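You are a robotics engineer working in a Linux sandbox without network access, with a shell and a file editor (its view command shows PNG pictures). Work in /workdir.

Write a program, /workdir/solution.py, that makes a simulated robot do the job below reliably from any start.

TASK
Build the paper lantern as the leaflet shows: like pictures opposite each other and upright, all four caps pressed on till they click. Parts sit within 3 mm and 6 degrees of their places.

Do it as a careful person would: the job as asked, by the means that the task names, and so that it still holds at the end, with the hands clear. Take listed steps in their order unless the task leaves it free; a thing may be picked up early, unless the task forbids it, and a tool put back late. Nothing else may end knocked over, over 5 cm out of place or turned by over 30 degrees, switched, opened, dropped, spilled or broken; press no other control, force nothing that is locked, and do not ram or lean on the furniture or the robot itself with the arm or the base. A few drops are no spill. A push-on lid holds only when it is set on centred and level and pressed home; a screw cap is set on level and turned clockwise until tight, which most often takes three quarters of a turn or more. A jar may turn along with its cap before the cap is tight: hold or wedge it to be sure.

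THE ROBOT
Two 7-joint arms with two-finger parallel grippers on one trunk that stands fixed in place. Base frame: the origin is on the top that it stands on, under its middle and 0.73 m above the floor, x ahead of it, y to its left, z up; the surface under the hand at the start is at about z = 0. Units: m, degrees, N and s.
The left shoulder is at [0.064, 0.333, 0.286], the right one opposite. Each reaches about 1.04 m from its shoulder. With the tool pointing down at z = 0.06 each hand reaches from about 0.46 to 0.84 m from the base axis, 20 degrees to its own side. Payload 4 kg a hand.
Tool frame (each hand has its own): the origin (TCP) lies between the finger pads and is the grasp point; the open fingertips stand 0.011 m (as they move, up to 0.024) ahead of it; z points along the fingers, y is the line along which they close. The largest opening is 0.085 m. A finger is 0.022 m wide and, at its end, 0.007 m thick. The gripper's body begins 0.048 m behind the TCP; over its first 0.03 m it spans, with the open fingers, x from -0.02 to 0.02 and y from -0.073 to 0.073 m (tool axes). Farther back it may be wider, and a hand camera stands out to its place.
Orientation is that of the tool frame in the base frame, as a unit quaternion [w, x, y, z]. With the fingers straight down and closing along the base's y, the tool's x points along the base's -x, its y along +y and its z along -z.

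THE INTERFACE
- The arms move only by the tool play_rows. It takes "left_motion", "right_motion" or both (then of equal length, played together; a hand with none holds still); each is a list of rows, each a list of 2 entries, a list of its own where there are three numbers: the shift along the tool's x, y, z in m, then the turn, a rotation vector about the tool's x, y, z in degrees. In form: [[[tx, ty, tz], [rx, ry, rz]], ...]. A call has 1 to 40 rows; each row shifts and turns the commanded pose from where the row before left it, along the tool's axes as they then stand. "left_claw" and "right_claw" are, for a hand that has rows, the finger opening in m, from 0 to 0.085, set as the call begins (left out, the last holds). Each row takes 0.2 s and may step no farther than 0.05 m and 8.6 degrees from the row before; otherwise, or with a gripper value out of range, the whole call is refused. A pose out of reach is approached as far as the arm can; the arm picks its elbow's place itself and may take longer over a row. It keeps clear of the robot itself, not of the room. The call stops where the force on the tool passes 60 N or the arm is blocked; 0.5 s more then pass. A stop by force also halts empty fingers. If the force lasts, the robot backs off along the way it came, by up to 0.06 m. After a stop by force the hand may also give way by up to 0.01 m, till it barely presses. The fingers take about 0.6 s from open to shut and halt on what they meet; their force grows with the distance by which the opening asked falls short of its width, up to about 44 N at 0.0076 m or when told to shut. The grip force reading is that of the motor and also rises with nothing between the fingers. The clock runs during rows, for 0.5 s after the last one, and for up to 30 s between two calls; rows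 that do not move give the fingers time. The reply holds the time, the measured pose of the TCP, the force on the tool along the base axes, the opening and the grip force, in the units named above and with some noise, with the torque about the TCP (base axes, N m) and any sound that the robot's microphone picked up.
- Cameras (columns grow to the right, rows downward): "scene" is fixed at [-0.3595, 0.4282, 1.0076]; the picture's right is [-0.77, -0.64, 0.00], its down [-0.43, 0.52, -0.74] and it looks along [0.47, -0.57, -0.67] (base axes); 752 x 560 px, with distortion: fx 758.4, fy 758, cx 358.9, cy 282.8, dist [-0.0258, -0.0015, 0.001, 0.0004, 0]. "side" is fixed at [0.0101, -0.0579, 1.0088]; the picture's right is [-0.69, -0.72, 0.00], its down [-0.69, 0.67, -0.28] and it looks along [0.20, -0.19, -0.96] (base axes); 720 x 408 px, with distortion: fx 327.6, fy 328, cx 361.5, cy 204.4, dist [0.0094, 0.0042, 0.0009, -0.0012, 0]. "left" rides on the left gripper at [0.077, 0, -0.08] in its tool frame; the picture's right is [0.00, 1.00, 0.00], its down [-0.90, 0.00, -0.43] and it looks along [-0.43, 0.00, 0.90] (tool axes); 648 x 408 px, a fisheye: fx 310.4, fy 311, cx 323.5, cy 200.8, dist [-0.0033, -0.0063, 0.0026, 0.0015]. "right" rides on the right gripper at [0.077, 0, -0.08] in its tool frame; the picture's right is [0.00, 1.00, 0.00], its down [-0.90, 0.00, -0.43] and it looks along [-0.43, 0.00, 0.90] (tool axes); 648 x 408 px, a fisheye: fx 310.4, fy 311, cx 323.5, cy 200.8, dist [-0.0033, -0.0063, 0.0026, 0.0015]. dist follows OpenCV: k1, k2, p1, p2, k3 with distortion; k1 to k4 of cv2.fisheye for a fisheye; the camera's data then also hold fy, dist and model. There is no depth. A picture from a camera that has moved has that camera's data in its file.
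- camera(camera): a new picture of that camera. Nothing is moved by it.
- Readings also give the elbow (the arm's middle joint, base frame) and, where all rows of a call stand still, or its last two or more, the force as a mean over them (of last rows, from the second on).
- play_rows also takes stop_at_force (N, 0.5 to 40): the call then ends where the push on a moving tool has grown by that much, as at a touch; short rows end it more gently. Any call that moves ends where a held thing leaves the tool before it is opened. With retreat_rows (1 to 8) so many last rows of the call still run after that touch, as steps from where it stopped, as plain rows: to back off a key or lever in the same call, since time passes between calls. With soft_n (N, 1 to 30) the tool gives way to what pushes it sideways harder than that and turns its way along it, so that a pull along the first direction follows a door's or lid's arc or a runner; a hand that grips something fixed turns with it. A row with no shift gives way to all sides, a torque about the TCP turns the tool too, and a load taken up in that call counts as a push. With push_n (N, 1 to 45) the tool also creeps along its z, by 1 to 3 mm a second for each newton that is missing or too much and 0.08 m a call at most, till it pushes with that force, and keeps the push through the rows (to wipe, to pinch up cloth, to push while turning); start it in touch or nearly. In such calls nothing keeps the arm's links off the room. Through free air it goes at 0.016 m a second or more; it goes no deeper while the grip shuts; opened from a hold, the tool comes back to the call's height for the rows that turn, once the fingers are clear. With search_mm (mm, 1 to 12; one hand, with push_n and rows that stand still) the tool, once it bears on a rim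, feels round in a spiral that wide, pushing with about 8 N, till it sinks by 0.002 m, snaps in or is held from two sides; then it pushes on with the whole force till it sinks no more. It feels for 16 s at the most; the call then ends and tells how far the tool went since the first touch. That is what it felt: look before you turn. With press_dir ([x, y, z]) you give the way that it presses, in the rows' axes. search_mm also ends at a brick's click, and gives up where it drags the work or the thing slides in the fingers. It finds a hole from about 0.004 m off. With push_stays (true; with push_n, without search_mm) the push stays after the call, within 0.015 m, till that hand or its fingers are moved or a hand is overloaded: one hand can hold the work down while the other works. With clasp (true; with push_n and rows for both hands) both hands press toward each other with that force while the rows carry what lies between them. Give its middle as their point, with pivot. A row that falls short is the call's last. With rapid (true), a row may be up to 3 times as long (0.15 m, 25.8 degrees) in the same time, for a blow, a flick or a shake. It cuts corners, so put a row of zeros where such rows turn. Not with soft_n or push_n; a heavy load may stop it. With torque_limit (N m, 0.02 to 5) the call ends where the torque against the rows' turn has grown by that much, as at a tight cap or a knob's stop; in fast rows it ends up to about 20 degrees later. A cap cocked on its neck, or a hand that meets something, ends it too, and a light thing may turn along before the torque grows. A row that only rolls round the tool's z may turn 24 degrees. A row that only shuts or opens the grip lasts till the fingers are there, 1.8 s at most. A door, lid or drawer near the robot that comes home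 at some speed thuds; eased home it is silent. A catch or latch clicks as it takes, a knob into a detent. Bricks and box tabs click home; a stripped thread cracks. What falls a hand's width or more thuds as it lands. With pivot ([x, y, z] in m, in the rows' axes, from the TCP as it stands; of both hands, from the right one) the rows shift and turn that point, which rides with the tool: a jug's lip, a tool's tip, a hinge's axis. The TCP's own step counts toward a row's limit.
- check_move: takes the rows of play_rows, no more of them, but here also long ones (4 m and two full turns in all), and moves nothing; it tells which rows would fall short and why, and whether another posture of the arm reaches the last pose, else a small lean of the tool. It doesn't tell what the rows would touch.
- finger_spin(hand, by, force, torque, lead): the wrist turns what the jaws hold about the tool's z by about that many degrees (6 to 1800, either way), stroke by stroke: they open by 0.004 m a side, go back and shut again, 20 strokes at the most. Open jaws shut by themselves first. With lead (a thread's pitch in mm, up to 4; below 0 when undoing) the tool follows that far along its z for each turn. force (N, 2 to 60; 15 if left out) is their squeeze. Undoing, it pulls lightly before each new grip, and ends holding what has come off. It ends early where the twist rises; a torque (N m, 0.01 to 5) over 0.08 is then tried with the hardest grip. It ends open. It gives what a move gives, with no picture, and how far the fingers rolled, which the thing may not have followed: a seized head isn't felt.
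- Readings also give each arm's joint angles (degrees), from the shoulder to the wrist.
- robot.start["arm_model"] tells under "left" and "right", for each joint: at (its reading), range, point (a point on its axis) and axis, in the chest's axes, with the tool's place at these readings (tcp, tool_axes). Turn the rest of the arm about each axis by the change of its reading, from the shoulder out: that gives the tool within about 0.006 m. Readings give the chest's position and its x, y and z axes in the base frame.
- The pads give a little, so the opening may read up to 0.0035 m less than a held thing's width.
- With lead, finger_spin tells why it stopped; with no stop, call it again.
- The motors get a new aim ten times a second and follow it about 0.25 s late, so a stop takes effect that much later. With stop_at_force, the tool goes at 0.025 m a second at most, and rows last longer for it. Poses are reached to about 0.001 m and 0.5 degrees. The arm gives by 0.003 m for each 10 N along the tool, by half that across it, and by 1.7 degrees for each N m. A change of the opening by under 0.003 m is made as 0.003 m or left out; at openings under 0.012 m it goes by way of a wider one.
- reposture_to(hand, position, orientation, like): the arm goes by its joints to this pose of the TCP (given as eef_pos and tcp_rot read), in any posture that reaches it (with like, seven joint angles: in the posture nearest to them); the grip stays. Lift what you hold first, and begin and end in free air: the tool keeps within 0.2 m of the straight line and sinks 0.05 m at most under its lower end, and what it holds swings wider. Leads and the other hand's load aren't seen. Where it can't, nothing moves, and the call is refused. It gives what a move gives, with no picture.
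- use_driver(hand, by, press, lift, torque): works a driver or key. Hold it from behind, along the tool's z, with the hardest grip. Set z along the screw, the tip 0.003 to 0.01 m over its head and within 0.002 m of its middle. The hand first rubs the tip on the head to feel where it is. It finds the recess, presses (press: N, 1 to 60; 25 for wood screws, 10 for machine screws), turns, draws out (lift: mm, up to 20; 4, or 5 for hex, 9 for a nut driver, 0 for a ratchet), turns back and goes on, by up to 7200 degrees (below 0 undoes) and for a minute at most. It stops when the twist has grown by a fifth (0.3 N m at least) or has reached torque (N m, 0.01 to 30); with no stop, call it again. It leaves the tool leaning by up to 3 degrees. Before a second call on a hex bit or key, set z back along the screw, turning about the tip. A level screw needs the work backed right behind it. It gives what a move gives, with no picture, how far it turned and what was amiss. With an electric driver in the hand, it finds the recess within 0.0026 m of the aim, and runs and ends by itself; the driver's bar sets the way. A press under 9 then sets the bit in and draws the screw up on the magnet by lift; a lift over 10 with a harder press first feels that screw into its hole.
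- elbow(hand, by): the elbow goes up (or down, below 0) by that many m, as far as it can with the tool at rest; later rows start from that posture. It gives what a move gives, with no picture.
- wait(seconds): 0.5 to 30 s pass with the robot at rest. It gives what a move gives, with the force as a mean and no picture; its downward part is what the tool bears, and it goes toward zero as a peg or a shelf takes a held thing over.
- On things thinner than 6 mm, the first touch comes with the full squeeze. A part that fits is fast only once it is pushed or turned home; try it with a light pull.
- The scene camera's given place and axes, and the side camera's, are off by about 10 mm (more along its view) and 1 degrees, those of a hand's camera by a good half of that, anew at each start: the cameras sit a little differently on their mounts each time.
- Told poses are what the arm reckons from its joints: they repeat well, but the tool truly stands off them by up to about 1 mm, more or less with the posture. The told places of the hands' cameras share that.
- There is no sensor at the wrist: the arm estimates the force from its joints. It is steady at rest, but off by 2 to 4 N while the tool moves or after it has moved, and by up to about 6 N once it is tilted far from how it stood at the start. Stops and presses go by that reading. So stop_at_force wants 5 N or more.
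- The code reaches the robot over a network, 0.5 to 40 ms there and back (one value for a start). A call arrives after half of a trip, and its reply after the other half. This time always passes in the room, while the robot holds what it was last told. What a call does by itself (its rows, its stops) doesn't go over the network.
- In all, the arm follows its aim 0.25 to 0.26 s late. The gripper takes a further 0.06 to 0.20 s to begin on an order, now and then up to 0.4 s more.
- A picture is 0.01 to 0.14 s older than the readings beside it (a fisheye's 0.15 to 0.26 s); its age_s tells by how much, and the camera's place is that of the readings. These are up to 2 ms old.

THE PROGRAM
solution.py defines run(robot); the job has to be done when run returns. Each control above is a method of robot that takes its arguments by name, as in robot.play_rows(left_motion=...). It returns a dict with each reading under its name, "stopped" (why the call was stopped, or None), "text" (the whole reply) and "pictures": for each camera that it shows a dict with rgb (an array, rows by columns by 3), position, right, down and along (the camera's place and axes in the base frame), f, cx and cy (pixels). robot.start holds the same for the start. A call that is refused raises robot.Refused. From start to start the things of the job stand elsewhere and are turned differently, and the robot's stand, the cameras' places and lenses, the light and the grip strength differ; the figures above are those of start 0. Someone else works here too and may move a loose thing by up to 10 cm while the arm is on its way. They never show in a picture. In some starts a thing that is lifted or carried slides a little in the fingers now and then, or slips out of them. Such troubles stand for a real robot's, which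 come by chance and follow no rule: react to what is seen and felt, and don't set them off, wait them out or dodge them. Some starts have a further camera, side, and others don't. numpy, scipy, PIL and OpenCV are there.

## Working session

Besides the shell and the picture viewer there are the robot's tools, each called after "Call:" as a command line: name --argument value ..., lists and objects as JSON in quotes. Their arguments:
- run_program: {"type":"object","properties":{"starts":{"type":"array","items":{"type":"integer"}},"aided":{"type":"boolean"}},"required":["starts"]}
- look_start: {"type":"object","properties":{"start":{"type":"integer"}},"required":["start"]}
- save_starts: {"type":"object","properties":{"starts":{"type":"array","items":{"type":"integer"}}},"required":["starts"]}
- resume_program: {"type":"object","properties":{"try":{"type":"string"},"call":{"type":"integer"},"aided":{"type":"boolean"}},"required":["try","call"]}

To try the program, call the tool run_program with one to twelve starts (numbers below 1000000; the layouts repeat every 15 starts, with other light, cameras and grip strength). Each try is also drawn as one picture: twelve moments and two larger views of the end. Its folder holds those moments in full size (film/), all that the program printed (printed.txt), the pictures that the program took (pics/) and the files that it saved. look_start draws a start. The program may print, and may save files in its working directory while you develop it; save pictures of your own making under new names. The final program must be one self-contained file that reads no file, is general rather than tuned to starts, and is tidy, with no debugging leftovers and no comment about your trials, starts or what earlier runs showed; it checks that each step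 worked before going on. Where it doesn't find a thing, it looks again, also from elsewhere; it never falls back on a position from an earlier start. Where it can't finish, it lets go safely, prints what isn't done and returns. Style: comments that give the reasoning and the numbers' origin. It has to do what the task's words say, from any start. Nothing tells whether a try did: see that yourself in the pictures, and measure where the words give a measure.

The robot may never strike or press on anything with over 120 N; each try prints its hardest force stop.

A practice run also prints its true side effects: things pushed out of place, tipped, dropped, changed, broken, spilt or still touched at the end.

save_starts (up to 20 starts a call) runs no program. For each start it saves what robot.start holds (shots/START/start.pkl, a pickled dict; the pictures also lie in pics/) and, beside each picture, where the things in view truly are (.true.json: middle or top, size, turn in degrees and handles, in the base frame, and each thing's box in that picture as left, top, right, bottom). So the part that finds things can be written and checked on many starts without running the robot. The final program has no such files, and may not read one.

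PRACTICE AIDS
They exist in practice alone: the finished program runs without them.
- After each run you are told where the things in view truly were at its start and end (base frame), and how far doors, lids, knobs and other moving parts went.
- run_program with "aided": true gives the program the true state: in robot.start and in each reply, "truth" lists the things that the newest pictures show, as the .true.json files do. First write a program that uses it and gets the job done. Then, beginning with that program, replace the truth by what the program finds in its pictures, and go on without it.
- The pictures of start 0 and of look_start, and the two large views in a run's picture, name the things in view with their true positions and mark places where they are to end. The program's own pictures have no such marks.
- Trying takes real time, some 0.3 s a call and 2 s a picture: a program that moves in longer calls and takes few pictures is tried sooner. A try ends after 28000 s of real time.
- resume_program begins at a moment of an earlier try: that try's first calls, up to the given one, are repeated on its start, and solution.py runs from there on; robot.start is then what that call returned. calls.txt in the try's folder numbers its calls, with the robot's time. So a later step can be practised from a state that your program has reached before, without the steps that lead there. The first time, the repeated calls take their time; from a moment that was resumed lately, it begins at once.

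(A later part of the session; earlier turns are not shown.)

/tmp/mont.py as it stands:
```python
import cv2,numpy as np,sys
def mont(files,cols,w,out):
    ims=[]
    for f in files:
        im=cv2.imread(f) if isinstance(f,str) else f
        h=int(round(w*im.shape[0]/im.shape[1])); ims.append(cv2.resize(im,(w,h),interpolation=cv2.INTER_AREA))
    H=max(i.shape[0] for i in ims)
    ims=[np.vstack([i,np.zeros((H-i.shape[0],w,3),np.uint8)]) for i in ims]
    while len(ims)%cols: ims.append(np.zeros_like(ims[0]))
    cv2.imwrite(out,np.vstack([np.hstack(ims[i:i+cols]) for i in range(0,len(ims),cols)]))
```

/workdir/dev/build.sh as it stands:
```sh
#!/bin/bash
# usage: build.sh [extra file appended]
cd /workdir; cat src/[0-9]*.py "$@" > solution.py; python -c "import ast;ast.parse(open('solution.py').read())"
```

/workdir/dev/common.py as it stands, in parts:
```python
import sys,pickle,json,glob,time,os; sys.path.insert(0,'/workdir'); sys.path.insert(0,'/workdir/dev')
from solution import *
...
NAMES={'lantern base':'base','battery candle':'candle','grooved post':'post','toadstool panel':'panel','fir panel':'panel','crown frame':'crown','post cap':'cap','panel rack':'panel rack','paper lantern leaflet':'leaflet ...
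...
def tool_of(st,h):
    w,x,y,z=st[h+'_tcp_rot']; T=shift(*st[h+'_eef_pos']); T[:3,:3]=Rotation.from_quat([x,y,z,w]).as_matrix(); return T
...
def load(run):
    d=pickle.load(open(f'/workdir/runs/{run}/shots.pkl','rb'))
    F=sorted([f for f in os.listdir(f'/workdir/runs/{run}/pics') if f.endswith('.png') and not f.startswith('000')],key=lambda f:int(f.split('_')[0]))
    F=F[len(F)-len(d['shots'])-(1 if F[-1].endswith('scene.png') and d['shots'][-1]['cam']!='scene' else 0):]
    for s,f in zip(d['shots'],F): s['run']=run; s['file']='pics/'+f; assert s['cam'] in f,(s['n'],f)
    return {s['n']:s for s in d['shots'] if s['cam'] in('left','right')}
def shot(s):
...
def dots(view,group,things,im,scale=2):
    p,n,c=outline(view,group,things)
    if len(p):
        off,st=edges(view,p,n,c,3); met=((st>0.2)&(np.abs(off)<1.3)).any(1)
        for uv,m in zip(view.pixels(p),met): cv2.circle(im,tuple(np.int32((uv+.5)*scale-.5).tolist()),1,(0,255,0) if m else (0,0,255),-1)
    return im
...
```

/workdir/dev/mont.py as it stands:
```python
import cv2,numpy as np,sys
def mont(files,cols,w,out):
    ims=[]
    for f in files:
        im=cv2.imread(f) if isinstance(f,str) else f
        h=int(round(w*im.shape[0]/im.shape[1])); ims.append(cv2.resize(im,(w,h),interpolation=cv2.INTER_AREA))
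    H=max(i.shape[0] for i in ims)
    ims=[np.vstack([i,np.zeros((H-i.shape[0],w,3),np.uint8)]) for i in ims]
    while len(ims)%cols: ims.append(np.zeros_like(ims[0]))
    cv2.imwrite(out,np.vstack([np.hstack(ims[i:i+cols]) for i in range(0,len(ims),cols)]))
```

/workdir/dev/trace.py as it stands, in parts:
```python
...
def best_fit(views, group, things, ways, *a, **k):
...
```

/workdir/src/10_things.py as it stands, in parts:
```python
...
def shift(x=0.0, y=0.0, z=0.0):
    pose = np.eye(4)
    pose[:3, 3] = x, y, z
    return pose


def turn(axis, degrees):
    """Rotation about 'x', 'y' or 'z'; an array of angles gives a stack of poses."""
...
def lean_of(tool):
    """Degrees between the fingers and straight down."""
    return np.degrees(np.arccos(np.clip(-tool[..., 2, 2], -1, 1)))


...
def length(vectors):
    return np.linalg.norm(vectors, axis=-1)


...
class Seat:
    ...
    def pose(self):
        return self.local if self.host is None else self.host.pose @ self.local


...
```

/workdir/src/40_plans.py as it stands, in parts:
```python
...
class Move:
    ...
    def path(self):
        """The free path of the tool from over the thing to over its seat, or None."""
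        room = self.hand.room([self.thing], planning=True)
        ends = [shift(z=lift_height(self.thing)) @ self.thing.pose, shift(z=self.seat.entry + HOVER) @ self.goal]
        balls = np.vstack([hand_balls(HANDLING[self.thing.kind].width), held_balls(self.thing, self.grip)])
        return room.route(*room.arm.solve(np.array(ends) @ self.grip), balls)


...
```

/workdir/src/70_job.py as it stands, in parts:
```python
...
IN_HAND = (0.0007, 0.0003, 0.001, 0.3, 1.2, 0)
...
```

Call:
run_program --starts '[45,46,47,48,49,50,51,52]' --aided true

```text
start 45: the program ran to its end; ended at 1366 s after 886 calls; force stops 0; side effects: none; picture: runs/022_start45/film.png
truly, at the start (base frame, m): lantern base middle [0.272, -0.188, 0.013], turned -66.0 degrees; battery candle middle [0.03, -0.193, 0.036], turned 2.0 degrees; grooved post middle [0.342, -0.397, 0.095], turned -106.0 degrees; grooved post middle [0.329, -0.445, 0.095], turned -16.0 degrees; grooved post middle [0.315, -0.493, 0.095], turned -106.0 degrees; grooved post middle [0.301, -0.541, 0.095], turned 164.0 degrees; toadstool panel middle [0.201, 0.03, 0.071], turned -92.0 degrees; fir panel middle [0.246, 0.029, 0.071], turned -92.0 degrees; toadstool panel middle [0.336, 0.026, 0.071], turned -92.0 degrees; fir panel middle [0.291, 0.027, 0.071], turned -92.0 degrees; crown frame middle [0.061, -0.575, 0.006], turned -9.0 degrees; post cap middle [0.059, -0.069, 0.011], turned -114.0 degrees; post cap middle [0.028, -0.255, 0.011], turned 112.0 degrees; post cap middle [0.17, -0.352, 0.011], turned 143.0 degrees; post cap middle [0.141, -0.434, 0.011], turned -18.0 degrees; paper lantern leaflet middle [0.526, -0.309, 0.133], turned -96.0 degrees
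truly, at the end (base frame, m): lantern base middle [0.272, -0.188, 0.013], turned -66.0 degrees; battery candle middle [0.271, -0.189, 0.052], turned 27.0 degrees; grooved post middle [0.301, -0.112, 0.097], turned -156.0 degrees; grooved post middle [0.348, -0.217, 0.097], turned 115.0 degrees; grooved post middle [0.243, -0.265, 0.097], turned 25.0 degrees; grooved post middle [0.195, -0.159, 0.097], turned -65.0 degrees; toadstool panel middle [0.296, -0.241, 0.091], turned -155.0 degrees; fir panel middle [0.219, -0.213, 0.091], turned -65.0 degrees; toadstool panel middle [0.248, -0.136, 0.091], turned -156.0 degrees; fir panel middle [0.325, -0.165, 0.091], turned -66.0 degrees; crown frame middle [0.272, -0.188, 0.163], turned 114.0 degrees; post cap middle [0.059, -0.069, 0.011], turned -114.0 degrees; post cap middle [0.028, -0.255, 0.011], turned 112.0 degrees; post cap middle [0.151, -0.349, 0.011], turned 145.0 degrees; post cap middle [0.141, -0.434, 0.011], turned -18.0 degrees

start 46: the program ran to its end; ended at 1445 s after 1050 calls; force stops 0; side effects: none; picture: runs/022_start46/film.png
truly, at the start (base frame, m): lantern base middle [0.276, -0.162, 0.013], turned -162.0 degrees; battery candle middle [0.104, -0.151, 0.036], turned -104.0 degrees; grooved post middle [0.331, -0.324, 0.095], turned -106.0 degrees; grooved post middle [0.317, -0.372, 0.095], turned -16.0 degrees; grooved post middle [0.303, -0.42, 0.095], turned -106.0 degrees; grooved post middle [0.289, -0.468, 0.095], turned 164.0 degrees; toadstool panel middle [0.206, 0.139, 0.071], turned -90.0 degrees; fir panel middle [0.251, 0.139, 0.071], turned -90.0 degrees; toadstool panel middle [0.341, 0.139, 0.071], turned -90.0 degrees; fir panel middle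 [0.296, 0.139, 0.071], turned -90.0 degrees; crown frame middle [0.094, -0.49, 0.006], turned 14.0 degrees; post cap middle [0.126, -0.009, 0.011], turned -177.0 degrees; post cap middle [0.099, 0.167, 0.011], turned 59.0 degrees; post cap middle [0.09, 0.031, 0.011], turned -101.0 degrees; post cap middle [0.049, -0.189, 0.011], turned -118.0 degrees; paper lantern leaflet middle [0.515, -0.074, 0.133], turned -86.0 degrees
truly, at the end (base frame, m): lantern base middle [0.276, -0.162, 0.013], turned -162.0 degrees; battery candle middle [0.276, -0.163, 0.052], turned -86.0 degrees; grooved post middle [0.314, -0.09, 0.097], turned -161.0 degrees; grooved post middle [0.239, -0.235, 0.097], turned 16.0 degrees; grooved post middle [0.204, -0.125, 0.097], turned -72.0 degrees; grooved post middle [0.349, -0.2, 0.097], turned 108.0 degrees; toadstool panel middle [0.259, -0.108, 0.091], turned -162.0 degrees; fir panel middle [0.331, -0.145, 0.091], turned -72.0 degrees; toadstool panel middle [0.294, -0.218, 0.091], turned -162.0 degrees; fir panel middle [0.222, -0.18, 0.091], turned -72.0 degrees; crown frame middle [0.277, -0.163, 0.163], turned 108.0 degrees; post cap middle [0.349, -0.2, 0.18], turned -159.0 degrees; post cap middle [0.204, 0.167, 0.039], turned 114.0 degrees; post cap middle [0.204, -0.125, 0.18], turned -143.0 degrees; post cap middle [0.049, -0.189, 0.011], turned -118.0 degrees

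start 47: the program ran to its end; ended at 1148 s after 882 calls; force stops 0; side effects: none; picture: runs/022_start47/film.png
truly, at the start (base frame, m): lantern base middle [0.348, 0.228, 0.013], turned 96.0 degrees; battery candle middle [0.283, 0.047, 0.036], turned 121.0 degrees; grooved post middle [0.385, 0.414, 0.095], turned 47.0 degrees; grooved post middle [0.419, 0.451, 0.095], turned 137.0 degrees; grooved post middle [0.453, 0.488, 0.095], turned 47.0 degrees; grooved post middle [0.487, 0.524, 0.095], turned -43.0 degrees; toadstool panel middle [0.211, 0.09, 0.071], turned 53.0 degrees; fir panel middle [0.175, 0.117, 0.071], turned 53.0 degrees; toadstool panel middle [0.104, 0.172, 0.071], turned 53.0 degrees; fir panel middle [0.14, 0.145, 0.071], turned 53.0 degrees; crown frame middle [0.712, 0.42, 0.006], turned -63.0 degrees; post cap middle [0.566, 0.173, 0.011], turned 19.0 degrees; post cap middle [0.456, 0.119, 0.011], turned 53.0 degrees; post cap middle [0.443, 0.371, 0.011], turned -121.0 degrees; post cap middle [0.632, 0.243, 0.011], turned -62.0 degrees; paper lantern leaflet middle [0.262, 0.535, 0.133], turned 37.0 degrees
truly, at the end (base frame, m): lantern base middle [0.348, 0.228, 0.013], turned 96.0 degrees; battery candle middle [0.349, 0.227, 0.052], turned 126.0 degrees; grooved post middle [0.297, 0.164, 0.097], turned 6.0 degrees; grooved post middle [0.4, 0.291, 0.097], turned -172.0 degrees; grooved post middle [0.284, 0.279, 0.097], turned -84.0 degrees; grooved post middle [0.412, 0.176, 0.097], turned 96.0 degrees; toadstool panel middle [0.342, 0.285, 0.091], turned -174.0 degrees; fir panel middle [0.406, 0.234, 0.091], turned 96.0 degrees; toadstool panel middle [0.355, 0.171, 0.091], turned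 6.0 degrees; fir panel middle [0.291, 0.222, 0.091], turned 96.0 degrees; crown frame middle [0.349, 0.228, 0.163], turned -84.0 degrees; post cap middle [0.4, 0.291, 0.18], turned -44.0 degrees; post cap middle [0.412, 0.176, 0.18], turned 57.0 degrees; post cap middle [0.284, 0.279, 0.18], turned -145.0 degrees; post cap middle [0.297, 0.164, 0.18], turned -87.0 degrees; paper lantern leaflet middle [0.262, 0.535, 0.133], turned 37.0 degrees

start 48: the program ran to its end; ended at 1293 s after 984 calls; force stops 0; side effects: none; picture: runs/022_start48/film.png
truly, at the start (base frame, m): lantern base middle [0.468, 0.016, 0.013], turned 157.0 degrees; battery candle middle [0.621, -0.165, 0.036], turned -122.0 degrees; grooved post middle [0.37, 0.16, 0.095], turned 90.0 degrees; grooved post middle [0.37, 0.21, 0.095], turned -180.0 degrees; grooved post middle [0.37, 0.26, 0.095], turned 90.0 degrees; grooved post middle [0.37, 0.31, 0.095], turned 0.0 degrees; toadstool panel middle [0.506, -0.322, 0.071], turned 57.0 degrees; fir panel middle [0.468, -0.297, 0.071], turned 57.0 degrees; toadstool panel middle [0.393, -0.249, 0.071], turned 57.0 degrees; fir panel middle [0.431, -0.273, 0.071], turned 57.0 degrees; crown frame middle [0.51, 0.35, 0.006], turned 96.0 degrees; post cap middle [0.639, 0.172, 0.011], turned 50.0 degrees; post cap middle [0.618, -0.009, 0.011], turned 107.0 degrees; post cap middle [0.409, -0.129, 0.011], turned -164.0 degrees; post cap middle [0.636, 0.055, 0.011], turned 165.0 degrees; panel rack middle [0.451, -0.286, 0.014], turned 57.0 degrees
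truly, at the end (base frame, m): lantern base middle [0.468, 0.016, 0.013], turned 157.0 degrees; battery candle middle [0.467, 0.015, 0.052], turned -86.0 degrees; grooved post middle [0.497, -0.061, 0.097], turned 67.0 degrees; grooved post middle [0.544, 0.046, 0.097], turned 157.0 degrees; grooved post middle [0.391, -0.015, 0.097], turned -24.0 degrees; grooved post middle [0.437, 0.092, 0.097], turned -116.0 degrees; toadstool panel middle [0.52, -0.008, 0.091], turned 66.0 degrees; fir panel middle [0.444, -0.038, 0.091], turned 156.0 degrees; toadstool panel middle [0.414, 0.039, 0.091], turned 67.0 degrees; fir panel middle [0.49, 0.068, 0.091], turned 156.0 degrees; crown frame middle [0.467, 0.016, 0.163], turned 66.0 degrees; post cap middle [0.437, 0.092, 0.18], turned 28.0 degrees; post cap middle [0.497, -0.061, 0.18], turned 114.0 degrees; post cap middle [0.391, -0.015, 0.18], turned -154.0 degrees; post cap middle [0.544, 0.046, 0.18], turned 172.0 degrees

start 49: the program ran to its end; ended at 660 s after 375 calls; force stops 0; side effects: none; picture: runs/022_start49/film.png
truly, at the start (base frame, m): lantern base middle [0.105, -0.169, 0.013], turned -96.0 degrees; battery candle middle [-0.049, -0.154, 0.036], turned 4.0 degrees; grooved post middle [0.178, -0.407, 0.095], turned -61.0 degrees; grooved post middle [0.202, -0.451, 0.095], turned 29.0 degrees; grooved post middle [0.226, -0.495, 0.095], turned -61.0 degrees; grooved post middle [0.25, -0.538, 0.095], turned -151.0 degrees; toadstool panel middle [0.098, 0.025, 0.071], turned -92.0 degrees; fir panel middle [0.143, 0.023, 0.071], turned -92.0 degrees; toadstool panel middle [0.233, 0.02, 0.071], turned -92.0 degrees; fir panel middle [0.188, 0.022, 0.071],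 turned -92.0 degrees; crown frame middle [0.032, -0.529, 0.006], turned 106.0 degrees; post cap middle [-0.027, -0.314, 0.011], turned -84.0 degrees; post cap middle [0.26, -0.26, 0.011], turned 152.0 degrees; post cap middle [0.247, -0.119, 0.011], turned 151.0 degrees; post cap middle [-0.107, -0.333, 0.011], turned -5.0 degrees; paper lantern leaflet middle [0.407, -0.204, 0.133], turned -90.0 degrees
truly, at the end (base frame, m): lantern base middle [0.105, -0.169, 0.013], turned -96.0 degrees; battery candle middle [0.105, -0.168, 0.052], turned -81.0 degrees; grooved post middle [0.124, -0.308, 0.01], turned -125.0 degrees; grooved post middle [0.202, -0.451, 0.095], turned 29.0 degrees; grooved post middle [0.226, -0.495, 0.095], turned -61.0 degrees; grooved post middle [0.25, -0.538, 0.095], turned -151.0 degrees; toadstool panel middle [0.098, 0.025, 0.071], turned -92.0 degrees; fir panel middle [0.143, 0.023, 0.071], turned -92.0 degrees; toadstool panel middle [0.233, 0.02, 0.071], turned -92.0 degrees; fir panel middle [0.188, 0.022, 0.071], turned -92.0 degrees; crown frame middle [0.032, -0.529, 0.006], turned 106.0 degrees; post cap middle [-0.027, -0.314, 0.011], turned -84.0 degrees; post cap middle [0.26, -0.26, 0.011], turned 152.0 degrees; post cap middle [0.247, -0.119, 0.011], turned 151.0 degrees; post cap middle [-0.107, -0.333, 0.011], turned -5.0 degrees

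start 50: the program ran to its end; ended at 1037 s after 787 calls; force stops 0; side effects: none; picture: runs/022_start50/film.png
truly, at the start (base frame, m): lantern base middle [0.403, 0.237, 0.013], turned -160.0 degrees; battery candle middle [0.371, -0.004, 0.036], turned -135.0 degrees; grooved post middle [0.453, 0.424, 0.095], turned 49.0 degrees; grooved post middle [0.487, 0.462, 0.095], turned 139.0 degrees; grooved post middle [0.52, 0.499, 0.095], turned 49.0 degrees; grooved post middle [0.553, 0.537, 0.095], turned -41.0 degrees; toadstool panel middle [0.242, 0.024, 0.071], turned 64.0 degrees; fir panel middle [0.201, 0.044, 0.071], turned 64.0 degrees; toadstool panel middle [0.12, 0.083, 0.071], turned 64.0 degrees; fir panel middle [0.16, 0.063, 0.071], turned 64.0 degrees; crown frame middle [0.689, 0.441, 0.006], turned -24.0 degrees; post cap middle [0.221, 0.211, 0.011], turned -88.0 degrees; post cap middle [0.452, 0.093, 0.011], turned 66.0 degrees; post cap middle [0.507, 0.322, 0.011], turned -109.0 degrees; post cap middle [0.468, 0.043, 0.011], turned -26.0 degrees; post rack middle [0.503, 0.48, 0.012], turned 49.0 degrees
truly, at the end (base frame, m): lantern base middle [0.403, 0.237, 0.013], turned -160.0 degrees; battery candle middle [0.403, 0.238, 0.052], turned -116.0 degrees; grooved post middle [0.478, 0.202, 0.097], turned 109.0 degrees; grooved post middle [0.439, 0.311, 0.097], turned -159.0 degrees; grooved post middle [0.368, 0.163, 0.097], turned 20.0 degrees; grooved post middle [0.329, 0.272, 0.097], turned -70.0 degrees; toadstool panel middle [0.383, 0.292, 0.091], turned -160.0 degrees; fir panel middle [0.458, 0.257, 0.091], turned 110.0 degrees; toadstool panel middle [0.423, 0.183, 0.091], turned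 20.0 degrees; fir panel middle [0.349, 0.218, 0.091], turned 110.0 degrees; crown frame middle [0.404, 0.236, 0.163], turned -70.0 degrees; post cap middle [0.221, 0.211, 0.011], turned -88.0 degrees; post cap middle [0.368, 0.163, 0.18], turned 55.0 degrees; post cap middle [0.439, 0.311, 0.18], turned -119.0 degrees; post cap middle [0.549, 0.207, 0.011], turned 166.0 degrees; paper lantern leaflet middle [0.259, 0.551, 0.133], turned 36.0 degrees

start 51: the program ran to its end; ended at 1370 s after 964 calls; force stops 0; side effects: none; picture: runs/022_start51/film.png
truly, at the start (base frame, m): lantern base middle [0.384, -0.021, 0.013], turned 14.0 degrees; battery candle middle [0.523, 0.038, 0.036], turned -4.0 degrees; grooved post middle [0.327, 0.203, 0.095], turned 71.0 degrees; grooved post middle [0.343, 0.25, 0.095], turned 161.0 degrees; grooved post middle [0.36, 0.297, 0.095], turned 71.0 degrees; grooved post middle [0.376, 0.344, 0.095], turned -19.0 degrees; toadstool panel middle [0.599, -0.292, 0.071], turned 85.0 degrees; fir panel middle [0.554, -0.288, 0.071], turned 85.0 degrees; toadstool panel middle [0.464, -0.28, 0.071], turned 85.0 degrees; fir panel middle [0.509, -0.284, 0.071], turned 85.0 degrees; crown frame middle [0.525, 0.17, 0.006], turned -89.0 degrees; post cap middle [0.657, 0.088, 0.011], turned 124.0 degrees; post cap middle [0.56, -0.032, 0.011], turned 48.0 degrees; post cap middle [0.66, 0.025, 0.011], turned 83.0 degrees; post cap middle [0.593, -0.158, 0.011], turned 120.0 degrees; post rack middle [0.352, 0.274, 0.012], turned 71.0 degrees
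truly, at the end (base frame, m): lantern base middle [0.384, -0.021, 0.013], turned 14.0 degrees; battery candle middle [0.383, -0.021, 0.052], turned -18.0 degrees; grooved post middle [0.454, -0.064, 0.097], turned 104.0 degrees; grooved post middle [0.426, 0.049, 0.097], turned -167.0 degrees; grooved post middle [0.341, -0.091, 0.097], turned 14.0 degrees; grooved post middle [0.314, 0.022, 0.097], turned -77.0 degrees; toadstool panel middle [0.397, -0.077, 0.091], turned -166.0 degrees; fir panel middle [0.327, -0.035, 0.091], turned 104.0 degrees; toadstool panel middle [0.369, 0.036, 0.091], turned -166.0 degrees; fir panel middle [0.44, -0.007, 0.091], turned 104.0 degrees; crown frame middle [0.384, -0.021, 0.163], turned -77.0 degrees; post cap middle [0.426, 0.049, 0.18], turned 108.0 degrees; post cap middle [0.303, -0.003, 0.037], turned -173.0 degrees; post cap middle [0.66, 0.025, 0.011], turned 83.0 degrees; post cap middle [0.454, -0.064, 0.18], turned 134.0 degrees

start 52: the program ran to its end; ended at 1110 s after 775 calls; force stops 0; side effects: none; picture: runs/022_start52/film.png
truly, at the start (base frame, m): lantern base middle [0.194, 0.023, 0.013], turned -86.0 degrees; battery candle middle [0.1, 0.238, 0.036], turned 103.0 degrees; grooved post middle [0.273, -0.106, 0.095], turned -104.0 degrees; grooved post middle [0.262, -0.154, 0.095], turned -14.0 degrees; grooved post middle [0.25, -0.203, 0.095], turned -104.0 degrees; grooved post middle [0.238, -0.251, 0.095], turned 166.0 degrees; toadstool panel middle [0.211, 0.319, 0.071], turned -98.0 degrees; fir panel middle [0.256, 0.313, 0.071], turned -98.0 degrees; toadstool panel middle [0.345, 0.3, 0.071], turned -98.0 degrees; fir panel middle [0.3, 0.306,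 0.071], turned -98.0 degrees; crown frame middle [0.062, -0.174, 0.006], turned -9.0 degrees; post cap middle [0.313, -0.04, 0.011], turned -19.0 degrees; post cap middle [0.302, 0.195, 0.011], turned -24.0 degrees; post cap middle [0.251, 0.175, 0.011], turned -55.0 degrees; post cap middle [0.356, -0.234, 0.011], turned 75.0 degrees; paper lantern leaflet middle [0.501, -0.015, 0.133], turned -89.0 degrees
truly, at the end (base frame, m): lantern base middle [0.194, 0.023, 0.013], turned -86.0 degrees; battery candle middle [0.194, 0.024, 0.052], turned 107.0 degrees; grooved post middle [0.126, 0.178, 0.026], turned 94.0 degrees; grooved post middle [0.139, -0.041, 0.097], turned 3.0 degrees; grooved post middle [0.247, 0.174, 0.035], turned -175.0 degrees; grooved post middle [0.256, -0.032, 0.097], turned 94.0 degrees; toadstool panel middle [0.185, 0.155, 0.032], turned -179.0 degrees; fir panel middle [0.261, 0.312, 0.071], turned -98.0 degrees; toadstool panel middle [0.196, -0.036, 0.091], turned -176.0 degrees; fir panel middle [0.135, 0.052, 0.099], turned -86.0 degrees; crown frame middle [0.062, -0.174, 0.006], turned -9.0 degrees; post cap middle [0.313, -0.04, 0.011], turned -19.0 degrees; post cap middle [0.302, 0.195, 0.011], turned -24.0 degrees; post cap middle [0.251, 0.175, 0.011], turned -55.0 degrees; post cap middle [0.356, -0.234, 0.011], turned 75.0 degrees
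```

```bash
cd /workdir; python dev/judge.py 022 170
```

```text
== 022_start45 BAD 4 [('post cap', [0.059, -0.069, 0.011], -114.0, 0.0), ('post cap', [0.028, -0.255, 0.011], 112.0, 0.0)] ['real time 1419 s, cpu 501 s']
    NOTE plan {'post': 1}
    NOTE dropping post at [ 0.345 -0.398  0.203] call 228
    Going on after this: the post slipped out of the right hand
    Going on after this: the left arm cannot bring the post to its place that way
    Going on after this: the left arm cannot bring the post to its place that way
    Going on after this: the panel is not where it was
    Going on after this: the panel does not sit right
      [686] t=1081.5 play_rows stopped in row 5 (left hand): the held thing left the tool;  [] [0.2193, -0.2128, 0.2244] F [-0.2, -1.1, 3.4] 0.0 19.4
    Going on after this: the panel slipped out of the left hand
      [815] t=1260.0 play_rows stopped in row 13 (right hand): the held thing left the tool ['heard: thud'] [0.1411, -0.5662, 0.2304] F [-3.0, 2.0, -1.6] 0.0 21.8
    Going on after this: the crown slipped out of the right hand
    Going on after this: every way with the cap has failed once
    Cannot finish: neither arm can bring the cap to its place
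    Not done: put in 4 cap
== 022_start46 BAD 2 [('post cap', [0.204, 0.167, 0.039], 114.0, 153.0), ('post cap', [0.049, -0.189, 0.011], -118.0, 0.0)] ['real time 1137 s, cpu 152 s']
    NOTE plan {'post': 2}
    NOTE dropping post at [ 0.385 -0.245  0.183] call 268
    Going on after this: the post slipped out of the right hand
      [818] t=1100.7 play_rows stopped in row 6 (right hand): the held thing left the tool; [] [0.2323, 0.1511, 0.1264] F [1.0, -0.3, 1.5] 0.0 17.0
    Going on after this: the cap slipped out of the right hand
    Cannot finish: a cap is nowhere to be seen
    Not done: put in 2 cap
== 022_start47 OK ['real time 979 s, cpu 125 s']
    NOTE plan {'post': 0}
    NOTE dropping post at [0.505 0.503 0.181] call 187
    Going on after this: the post slipped out of the left hand
    Going on after this: the fingers did not get hold of the cap
    The lantern is built.
== 022_start48 OK ['real time 1143 s, cpu 162 s']
    NOTE plan {'post': 0}
    NOTE dropping post at [0.553 0.082 0.213] call 191
    Going on after this: the post slipped out of the left hand
      [688] t=947.6 play_rows stopped in row 8 (left hand): the held thing left the tool;  ['heard: thud'] [0.5171, 0.2828, 0.2293] F [-0.6, 1.2, -0.2] 0.0 19.1
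    Going on after this: the crown slipped out of the left hand
    The lantern is built.
== 022_start49 BAD 13 [('grooved post', [0.124, -0.308, 0.01], -125.0, 90.0), ('grooved post', [0.202, -0.451, 0.095], 29.0, 0.0)] ['real time 662 s, cpu 135 s']
    NOTE plan {'post': 0}
    Going on after this: the candle is not where it was
    Going on after this: the candle is not where it was put
    NOTE dropping post at [ 0.192 -0.373  0.175] call 320
    Going on after this: the post slipped out of the right hand
    Cannot finish: neither arm can bring the post to its place
    Not done: put in 4 post, put in 2 toadstool panel, put in 2 fir panel, put in 1 crown, put in 4 cap
== 022_start50 BAD 2 [('post cap', [0.221, 0.211, 0.011], -88.0, 0.0), ('post cap', [0.549, 0.207, 0.011], 166.0, 88.0)] ['real time 1024 s, cpu 194 s']
    NOTE plan {'post': 3}
    NOTE dropping post at [0.476 0.427 0.194] call 286
    Going on after this: the post slipped out of the left hand
      [753] t=952.1 play_rows stopped in row 16 (left hand): the held thing left the tool; ['heard: thud'] [0.4849, 0.197, 0.2243] F [1.6, 0.0, -0.8] 0.0 28.7
    Going on after this: the cap slipped out of the left hand
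    Cannot finish: neither arm can bring the cap to its place
    Not done: put in 2 cap
== 022_start51 BAD 2 [('post cap', [0.303, -0.003, 0.037], -173.0, 87.0), ('post cap', [0.66, 0.025, 0.011], 83.0, 0.0)] ['real time 1154 s, cpu 173 s']
    NOTE plan {'post': 2}
    NOTE dropping post at [0.315 0.023 0.214] call 269
    Going on after this: the post slipped out of the left hand
      [713] t=994.3 play_rows  ['heard: thud'] [0.3149, 0.0216, 0.2016] F [-0.5, 0.2, 0.4] 0.0364 0.2
    Going on after this: the fingers met no cap
    Cannot finish: a cap is nowhere to be seen
    Not done: put in 2 cap
== 022_start52 BAD 10 [('grooved post', [0.126, 0.178, 0.026], 94.0, 94.0), ('grooved post', [0.247, 0.174, 0.035], -175.0, 92.0)] ['real time 959 s, cpu 143 s']
    NOTE plan {'post': 2}
    NOTE dropping post at [0.3   0.001 0.223] call 262
      [263] t=401.4 play_rows  ['heard: thud'] [0.304, 0.055, 0.2217] F [-0.2, 0.8, -0.2] 0.0282 0.0
    Going on after this: the post slipped out of the right hand
    Going on after this: the panel is not where it was put
    Cannot finish: a base is nowhere to be seen
    Not done: put in 1 candle, put in 4 post, put in 2 toadstool panel, put in 2 fir panel, put in 1 crown, put in 4 cap
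```

```bash
cd /workdir; r=runs/022_start52; grep -n "" $r/printed.txt | sed -n '/MOVE.*panel/,$p' | grep -v END | cut -c1-170 | sed -n '1,50p'
```

```text
110:MOVE [422] t=625 left panel [0.347 0.3   0.006] to base cost 4 lean 1/0 cpu 0.2
111:    [426] fetch panel rack(5) 0.71 by [-0.7 -0.2  0. ] 0.4 err [0.6 0.1 0. ] -0.5 t0 
112:    [426] fetch panel(1) 0.82 by [1.6 0.1 0. ] 1.2 err [ 1.9  0.5 -0. ] -0.2 t2 toadstool
113:    [441] look_at_held panel(1) 0.99 by [-0.2 -0.6  0. ] 0.6 err [ 0.5  0.5 -0.1] 0.1 t0 toadstool
114:    [445] look_at_held panel(1) 0.95 by [-0.1 -0.1  0. ] 0.1 err [ 0.9 -0.8  0.7] 0.1 t1 toadstool
115:    [445] look_at_held base(6) 0.90 by [-0.  -0.1  0. ] 0.0 err [-0.5 -0.9  0.1] 0.0 t0 
116:    [471] check_part base(7) 0.87 by [-0.2  0.1  0. ] 0.1 err [-0.6 -0.8  0.1] -0.1 t0 
117:    [471] check_part panel(1) 0.96 by [ 0.1 -0.   0.1] 0.4 err [0.4 0.3 0.1] -0.1 t0 toadstool
118:MOVE [471] t=677 right panel [0.213 0.318 0.006] to base cost 3 lean 0/0 cpu 0.2
119:    [480] fetch panel rack(4) 0.72 by [ 1.8 -0.3  0. ] 0.4 err [-0.6  0.8  0. ] -0.0 t0 
120:    [480] fetch panel(1) 0.84 by [-0.2  0.2 -0. ] 0.5 err [ 1.4 -0.3 -0. ] 0.1 t1 toadstool
121:    [495] look_at_held panel(1) 0.96 by [0.  0.1 0.1] 0.2 err [-0.5  0.2  0.3] 0.1 t0 toadstool
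122:    [499] look_at_held panel(1) 0.95 by [-0.2  0.4  0. ] 0.1 err [0.4 0.4 0.5] -0.2 t0 toadstool
123:    [499] look_at_held base(7) 0.78 by [0.4 0.6 0. ] 0.0 err [-0.2 -0.2  0.1] -0.1 t0 
124:    [525] check_part base(8) 0.82 by [-0.   0.3  0. ] 0.1 err [-0.2  0.1  0.1] 0.0 t0 
125:    [525] check_part panel(1) 0.93 by [-0.  0.  0.] 0.1 err [0.7 0.  0. ] -0.1 t0 toadstool
126:MOVE [525] t=744 right panel [0.304 0.306 0.006] to base cost 4 lean 0/0 cpu 0.5
127:    [529] fetch panel rack(3) 0.66 by [ 2.7 -1.1  0. ] 0.1 err [ 0.  -0.3  0. ] 0.1 t0 
128:    [529] fetch panel(1) 0.86 by [-0.1 -0.   0. ] 0.7 err [ 1.5 -0.4  0. ] 0.1 t1 fir
129:    [544] look_at_held panel(1) 0.69 by [-0.   0.1  0. ] 0.1 err [ 0.5 -0.8 25.4] 0.3 t1 fir
130:    [548] look_at_held panel(1) 0.40 by [ 0. -0. -0.] 0.0 err [-4.  -9.8 24.6] -0.4 t9 fir
131:    [548] look_at_held base(8) 0.52 by [ 0.4 -0.2  0. ] 0.2 err [ 0.1 -0.1  0.1] -0.2 t0 
132:  [565] t=788.5 play_rows stopped in row 24 (right hand): the force on the tool change [] [0.1368, 0.0171, 0.1652] F [-0.9, -2.6, 4.3] 0.0051 25.9
133:    [576] check_part base(9) 0.33 by [0.1 0.4 0. ] 0.7 err [0.2 0.4 0.1] -0.9 t0 
134:Going on after this: the panel is not where it was put
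135:    [588] review post rack(1) 0.42 by [0.5 0.1 0. ] 0.1 
136:    [588] review crown(1) 0.63 by [0.3 0.2 0. ] 0.0 err [-0.1 -0.8  0.1] -0.2 t0 
137:    [588] review cap(1) 0.47 by [0.4 0.1 0. ] 0.0 err [ 0.7 -0.5  0. ] -0.0 t0 
138:    [588] review cap(1) 0.00 by [-0. -0.  0.] 0.0 err [-0.3  0.5  0. ] 0.5 t0 
139:    [588] review cap(1) 0.85 by [ 0.1 -0.2  0. ] 0.0 err [0.1 0.3 0. ] 0.2 t0 
140:    [588] find base(9) 0.35 by [193.9  22.5   0. ] 45.7 err [-0.1 -0.5  0.1] -0.2 t0 
141:    [588] find base(9) 0.08 by [-39.3  -2.2  -0. ] 0.2 err [-39.4  -2.7   0.1] -0.0 t0 
142:    [588] find base(9) 0.05 by [ 64.1 -44.4   0. ] 36.0 err [ 24.7 -47.1   0.1] -36.0 t0 
143:    [600] confirm base(9) 0.34 by [-0.4 -0.2  0. ] 0.1 err [-0.5 -0.6  0.1] -0.2 t0 
144:    [640] find base(9) 0.38 by [193.9  22.4  -0. ] 45.7 err [-0.1 -0.6  0.1] -0.2 t0 
145:    [640] find base(9) 0.05 by [23.9 98.2  0. ] 33.5 err [23.8 97.6  0.1] -33.7 t0 
146:    [640] find base(9) 0.04 by [-47.2  -7.2  -0. ] 8.3 err [-23.4  90.4   0.1] -25.4 t0 
147:    [652] confirm base(9) 0.33 by [-0.4  0.2  0. ] 0.1 err [-0.5 -0.4  0.1] -0.3 t0 
148:    [691] find base(9) 0.39 by [193.9  22.4   0. ] 45.7 err [-0.1 -0.6  0.1] -0.2 t0 
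149:    [691] find base(9) 0.04 by [23.6 97.8  0. ] 33.2 err [23.5 97.2  0.1] -33.4 t0 
150:    [691] find base(9) 0.04 by [-46.5   0.6   0. ] 8.3 err [-23.   97.8   0.1] -25.1 t0 
151:    [706] confirm base(9) 0.35 by [-0.3  0.4  0. ] 0.0 err [-0.4 -0.2  0.1] -0.3 t0 
152:    [754] find base(9) 0.38 by [194.   22.5  -0. ] 45.6 err [-0.  -0.5  0.1] -0.3 t0 
153:    [754] find base(9) 0.09 by [-2.7 80.   0. ] 2.0 err [-2.7 79.4  0.1] -2.3 t0 
154:    [754] find base(9) 0.05 by [23.  37.4  0. ] 19.0 err [ 20.3 116.8   0.1] -21.3 t0 
155:    [769] confirm base(9) 0.34 by [-0.3  0.2  0. ] 0.0 err [-0.4 -0.4  0.1] -0.3 t0 
156:Cannot finish: a base is nowhere to be seen
157:Not done: put in 1 candle, put in 4 post, put in 2 toadstool panel, put in 2 fir panel, put in 1 crown, put in 4 cap
173:real time 959 s, cpu 143 s
174:                                                                                                                                                                      
```

```bash
cd /workdir; dev/build.sh; cat > /tmp/o.py <<'EOF'
import sys; sys.path.insert(0,'/workdir/dev')
from common import *
# usage: o.py run n n n ... : pictures with the model's outlines
ims=[]; run=None
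for a in sys.argv[1:]:
    if '_' in a: S=load(a); continue
    v,T=shot(S[int(a)]); im=dots(v,T,T,v.rgb[:,:,::-1].copy(),1); cv2.putText(im,a,(5,20),0,0.6,(0,255,255),2); ims.append(im)
w=2 if len(ims) in(2,4) else min(3,len(ims))
while len(ims)%w: ims.append(ims[0]*0)
cv2.imwrite('/tmp/v.png',np.vstack([np.hstack(ims[i:i+w]) for i in range(0,len(ims),w)]))
EOF
export OPENBLAS_NUM_THREADS=1; python /tmp/o.py 022_start52 495 544 499 548; grep -E "^5(3[0-9]|4[0-9]|50) " runs/022_start52/log.txt | cut -c1-210
```

```text
532 748.8 r command<_dropping<straight 2 [-1.4  2.6 15.5]  -> [0.3058, 0.3043, 0.1908] lean 0.0 yaw 82.3 F [-1.4, 1.3, 0.9] op 0.0272 0.1 q [61, 64, -38, 27, 34, 94, 4] 
533 749.5 r command<_dropping<straight 1 [0.4 0.7 0.7]  -> [0.3072, 0.3043, 0.1894] lean 0.0 yaw 81.8 F [-3.0, 1.3, 0.8] op 0.0272 0.2 q [61, 64, -38, 27, 34, 94, 4] 
534 750.2 r command<_dropping<straight 1 [ 0.2 -0.7 -0.7]  -> [0.3062, 0.3054, 0.1899] lean 0.2 yaw 82.5 F [-2.4, 0.2, 1.1] op 0.0272 0.0 q [62, 64, -38, 27, 34, 94, 5] 
535 750.9 r command<_dropping<straight 1 [-0.7  0.5 -0.2]  -> [0.3071, 0.3044, 0.1908] lean 0.0 yaw 81.8 F [-2.4, 0.6, 1.1] op 0.0272 0.0 q [61, 64, -38, 27, 34, 94, 4] 
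536 754.0 r command<_dropping<feel 13 [ 0.1 -0.6 60.7]  -> [0.3067, 0.3039, 0.1291] lean 0.2 yaw 81.8 F [-1.9, -0.8, 0.3] op 0.0272 0.0 q [59, 66, -40, 36, 36, 85, 1] 
537 754.7 r command<_dropping<straight 1 [ 0.7 -0.3 -1. ]  -> [0.3064, 0.3056, 0.1302] lean 0.1 yaw 82.3 F [-1.6, -1.5, -1.2] op 0.0272 0.0 q [59, 66, -40, 35, 36, 86, 2] 
538 755.4 r command<_dropping<straight 1 [-1.   0.2  0.1]  -> [0.3069, 0.304, 0.1302] lean 0.1 yaw 82.3 F [-1.9, -0.7, -0.3] op 0.0272 0.1 q [59, 66, -40, 36, 36, 85, 1] 
539 756.1 r command<_dropping<straight 1 [ 0.6 -0.5  0.1]  -> [0.3059, 0.3047, 0.1303] lean 0.5 yaw 81.8 F [-1.7, -0.5, -0.7] op 0.0272 0.2 q [59, 65, -40, 37, 36, 84, 0] 
540 756.8 r command<_dropping<straight 1 [0.  0.6 0.2]  -> [0.3061, 0.3047, 0.1301] lean 0.1 yaw 82.3 F [-1.4, 0.5, 0.2] op 0.0272 0.1 q [59, 66, -40, 36, 36, 86, 1] 
541 758.5 r command<_dropping<grasp 4 [0. 0. 0.] 0.0 -> [0.3068, 0.3045, 0.1298] lean 0.4 yaw 82.3 F [-3.1, 0.6, 0.4] op 0.0051 25.2 q [59, 66, -40, 36, 36, 86, 2] 
542 759.6 r command<_dropping<straight 3 [ -0.1  -0.3 -40. ]  -> [0.3067, 0.305, 0.1697] lean 0.3 yaw 82.3 F [-0.6, 0.7, -0.6] op 0.0051 25.5 q [60, 65, -40, 30, 35, 91, 3] 
543 760.3 r command<_dropping<steady_look 1 [0. 0. 0.]  -> [0.3068, 0.3051, 0.1695] lean 0.3 yaw 82.3 F [-0.7, 0.5, -0.5] op 0.0051 25.9 q [60, 65, -40, 30, 35, 91, 3] 
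546 766.0 r command<_dropping<travel 24 [-296.2 -151.5 -128.8]  -> [0.1354, 0.0193, 0.3007] lean 0.7 yaw 93.6 F [-1.0, 0.1, 4.0] op 0.0058 25.9 q [32, 14, -57, 98, 12, 74, 3] 
547 766.7 r command<_dropping<steady_look 1 [0. 0. 0.]  -> [0.1349, 0.0196, 0.3007] lean 0.5 yaw 93.6 F [-0.7, -0.1, 4.3] op 0.0058 26.0 q [32, 14, -57, 98, 12, 74, 2] 
549 767.9 r command<_dropping<straight 1 [-0.7  1.2  8.6]  -> [0.1363, 0.0181, 0.2938] lean 0.2 yaw 93.7 F [-0.8, -1.0, 6.7] op 0.0058 26.1 q [32, 15, -56, 99, 13, 73, 2] 
550 768.5 r command<_dropping<straight 1 [ 0.9 -0.1  1.7]  -> [0.1363, 0.0192, 0.2915] lean 0.5 yaw 94.2 F [-1.0, -2.3, 7.8] op 0.0058 25.7 q [33, 15, -56, 99, 14, 73, 2] 
```

View /tmp/v.png

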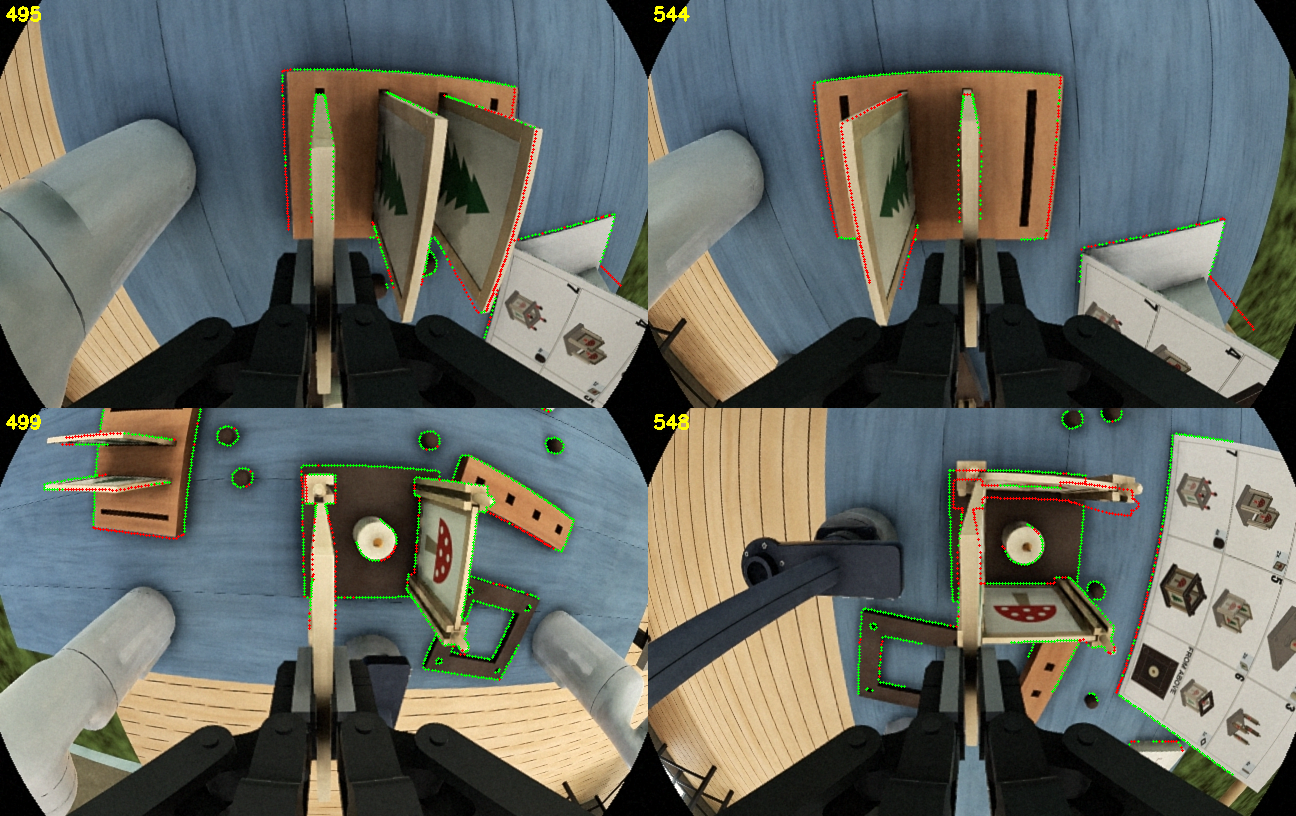

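```bash
cd /workdir; cat > /tmp/s1.py <<'EOF'
import sys; sys.path.insert(0,'/workdir/dev')
from common import *
import collections
R=collections.defaultdict(list)
for r in sys.argv[1:]:
    S=load(r)
    for n,s in S.items():
        if not s['tag'].startswith('look_at_held') and 'look_at_held' not in s['tag']: continue
        k=[x for x in s['held'] if x is not None]
        if not k: continue
        v,T=shot(s); th=T[k[0]]
        if th.kind in('cap','crown') or th.pose[2,2]<0.95: continue
        tr=[x for x in s['truth'] if NAMES.get(x['name'])==th.kind]
        if not tr: continue
        x=min(tr,key=lambda x:length(np.array(x['centre'])-th.middle)); dz=(th.middle-x['centre'])[2]*1e3
        tool=tool_of(s['state'],s['cam']); pads=tool@shift(z=0.011); frame=pads@turn('y',np.degrees(np.arctan2(pads[2,0],pads[2,2])))
        p0=th.pose.copy(); sc=[]; zz=[]
        for d in (0,6,12,18,24,30):
            sc.append(best_fit([v],[th],T,[(shift(z=-d/1e3)@p0,IN_HAND if d==0 else (0.001,0.0003,0.002,0.3,2,0),6)],frame)); zz.append((p0[2,3]-th.pose[2,3])*1e3)
        R[th.kind].append((r[-7:],n,round(dz,1),round(lean_of(tool)),np.round(sc,2),np.round(zz)))
pickle.dump(dict(R),open('/tmp/s1_%s.pkl'%sys.argv[1],'wb'))
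EOF
export OPENBLAS_NUM_THREADS=1; (python /tmp/s1.py 022_start45 022_start46 022_start47 022_start48 022_start50 022_start51 022_start52 &  python /tmp/s1.py 020_start31 020_start34 020_start35 020_start37 020_start40 021_start41 019_start16 019_start19; wait); cat > /tmp/s2.py <<'EOF'
import pickle,glob,numpy as np
np.set_printoptions(linewidth=200,suppress=True)
R={}
for f in glob.glob('/tmp/s1_*.pkl'):
    for k,v in pickle.load(open(f,'rb')).items(): R.setdefault(k,[]).extend(v)
for k,L in R.items():
    N=[x for x in L if abs(x[2])<2.5]; A=np.array([x[4] for x in N]); m=A[:,0]-A[:,2:].max(1)
    print(k,len(N),'median',np.median(A,0),'margin low',np.sort(m)[:8].round(2),'m6',np.sort(A[:,0]-A[:,1])[:5].round(2))
    for x in L:
        if abs(x[2])>=2.5 or x[4][0]-x[4][2:].max()<0.0: print('   ',*x)
EOF
python /tmp/s2.py
```

```text
candle 26 median [0.68  0.22  0.195 0.17  0.195 0.17 ] margin low [0.22 0.24 0.25 0.28 0.32 0.34 0.35 0.37] m6 [0.23 0.24 0.29 0.34 0.34]
    start45 150 5.1 1 [0.52 0.75 0.28 0.25 0.35 0.36] [ 1.  6. 11. 18. 24. 30.]
    start50 139 3.7 1 [0.56 0.82 0.23 0.22 0.35 0.37] [ 0.  4. 12. 18. 24. 30.]
post 112 median [0.86  0.8   0.78  0.6   0.57  0.545] margin low [-0.17 -0.13 -0.12 -0.11 -0.07 -0.06 -0.06 -0.06] m6 [-0.05 -0.04 -0.04 -0.04 -0.04]
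    start31 188 -0.2 0 [0.9  0.85 0.94 0.94 0.96 0.94] [-0.  6. 12. 18. 24. 30.]
    start31 224 -0.4 0 [0.8  0.85 0.86 0.69 0.7  0.6 ] [-0.  6. 11. 18. 24. 30.]
    start35 248 5.8 0 [0.71 0.67 0.5  0.4  0.35 0.22] [-0.  6. 12. 18. 24. 30.]
    start35 252 6.0 1 [0.82 0.83 0.83 0.81 0.71 0.5 ] [ 0.  6. 11. 17. 23. 30.]
    start37 183 -0.6 0 [0.84 0.8  0.89 0.93 0.9  0.97] [-0.  6. 12. 18. 24. 30.]
    start37 262 -0.0 0 [0.91 0.89 0.93 0.74 0.76 0.67] [-0.  5. 11. 18. 24. 30.]
    start40 222 -0.2 0 [0.83 0.81 0.87 0.91 0.95 0.9 ] [-0.  6. 12. 18. 24. 30.]
    start41 318 -0.2 0 [0.89 0.89 0.95 0.75 0.75 0.66] [-1.  5. 11. 18. 24. 30.]
    start16 193 -0.6 0 [0.87 0.88 0.91 0.91 0.92 0.93] [-0.  6. 12. 18. 24. 30.]
    start45 190 -0.6 15 [0.67 0.6  0.52 0.57 0.66 0.84] [-1.  6. 12. 18. 24. 30.]
    start45 335 0.9 61 [0.83 0.85 0.85 0.85 0.84 0.86] [ 0.  6. 12. 18. 24. 30.]
    start46 191 -0.5 0 [0.9  0.88 0.97 0.97 0.97 0.97] [-0.  6. 12. 18. 24. 30.]
    start46 227 0.5 0 [0.87 0.91 0.91 0.79 0.75 0.68] [-0.  6. 11. 18. 24. 30.]
    start46 231 0.4 0 [0.84 0.83 0.85 0.63 0.61 0.6 ] [-0.  6. 11. 18. 24. 30.]
    start47 308 1.0 0 [0.86 0.9  0.87 0.65 0.68 0.7 ] [ 0.  6. 11. 18. 24. 30.]
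    start47 312 0.0 1 [0.81 0.81 0.82 0.62 0.6  0.57] [-0.  6. 11. 18. 24. 30.]
    start48 189 16.0 0 [0.76 0.78 0.84 0.88 0.88 0.85] [-0.  6. 12. 18. 24. 30.]
    start51 184 1.1 0 [0.91 0.94 0.94 0.73 0.73 0.75] [ 0.  6. 11. 18. 24. 30.]
    start51 188 3.6 0 [0.79 0.8  0.81 0.57 0.54 0.54] [-0.  6. 11. 18. 24. 30.]
    start52 181 1.2 0 [0.82 0.83 0.89 0.89 0.93 0.92] [ 0.  6. 12. 18. 24. 30.]
    start52 260 -0.8 0 [0.8  0.84 0.86 0.69 0.7  0.69] [-0.  6. 12. 18. 24. 30.]
panel 101 median [0.97 0.86 0.72 0.67 0.56 0.52] margin low [-0.29 -0.19 -0.01  0.03  0.03  0.03  0.03  0.03] m6 [-0.21 -0.1  -0.05 -0.04 -0.04]
    start34 446 0.7 29 [0.48 0.47 0.44 0.49 0.47 0.46] [-0.  6. 12. 18. 24. 30.]
    start37 525 -0.2 0 [0.75 0.96 0.94 0.86 0.54 0.47] [ 0.  7. 12. 17. 24. 30.]
    start16 350 5.6 0 [0.6  0.81 0.51 0.35 0.3  0.26] [ 0.  5. 12. 18. 24. 30.]
    start16 389 -0.3 0 [0.63 0.67 0.91 0.92 0.72 0.72] [ 0.  7. 13. 18. 24. 29.]
    start16 393 7.0 1 [0.53 0.64 0.87 0.93 0.94 0.65] [ 0.  6. 13. 18. 23. 29.]
    start48 585 5.6 0 [0.98 0.98 0.73 0.71 0.69 0.68] [ 0.  5. 12. 18. 24. 30.]
    start48 589 5.1 0 [0.88 0.97 0.97 0.86 0.84 0.82] [ 0.  6. 12. 18. 24. 30.]
    start50 464 7.1 0 [0.94 0.98 0.84 0.61 0.61 0.62] [ 0.  6. 11. 18. 24. 30.]
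    start52 544 25.4 0 [0.69 0.78 0.73 0.98 0.98 0.98] [-0.  6. 13. 19. 24. 30.]
    start52 548 24.6 1 [0.4  0.47 0.47 0.48 0.46 0.5 ] [ 0.  6. 12. 18. 24. 30.]
```

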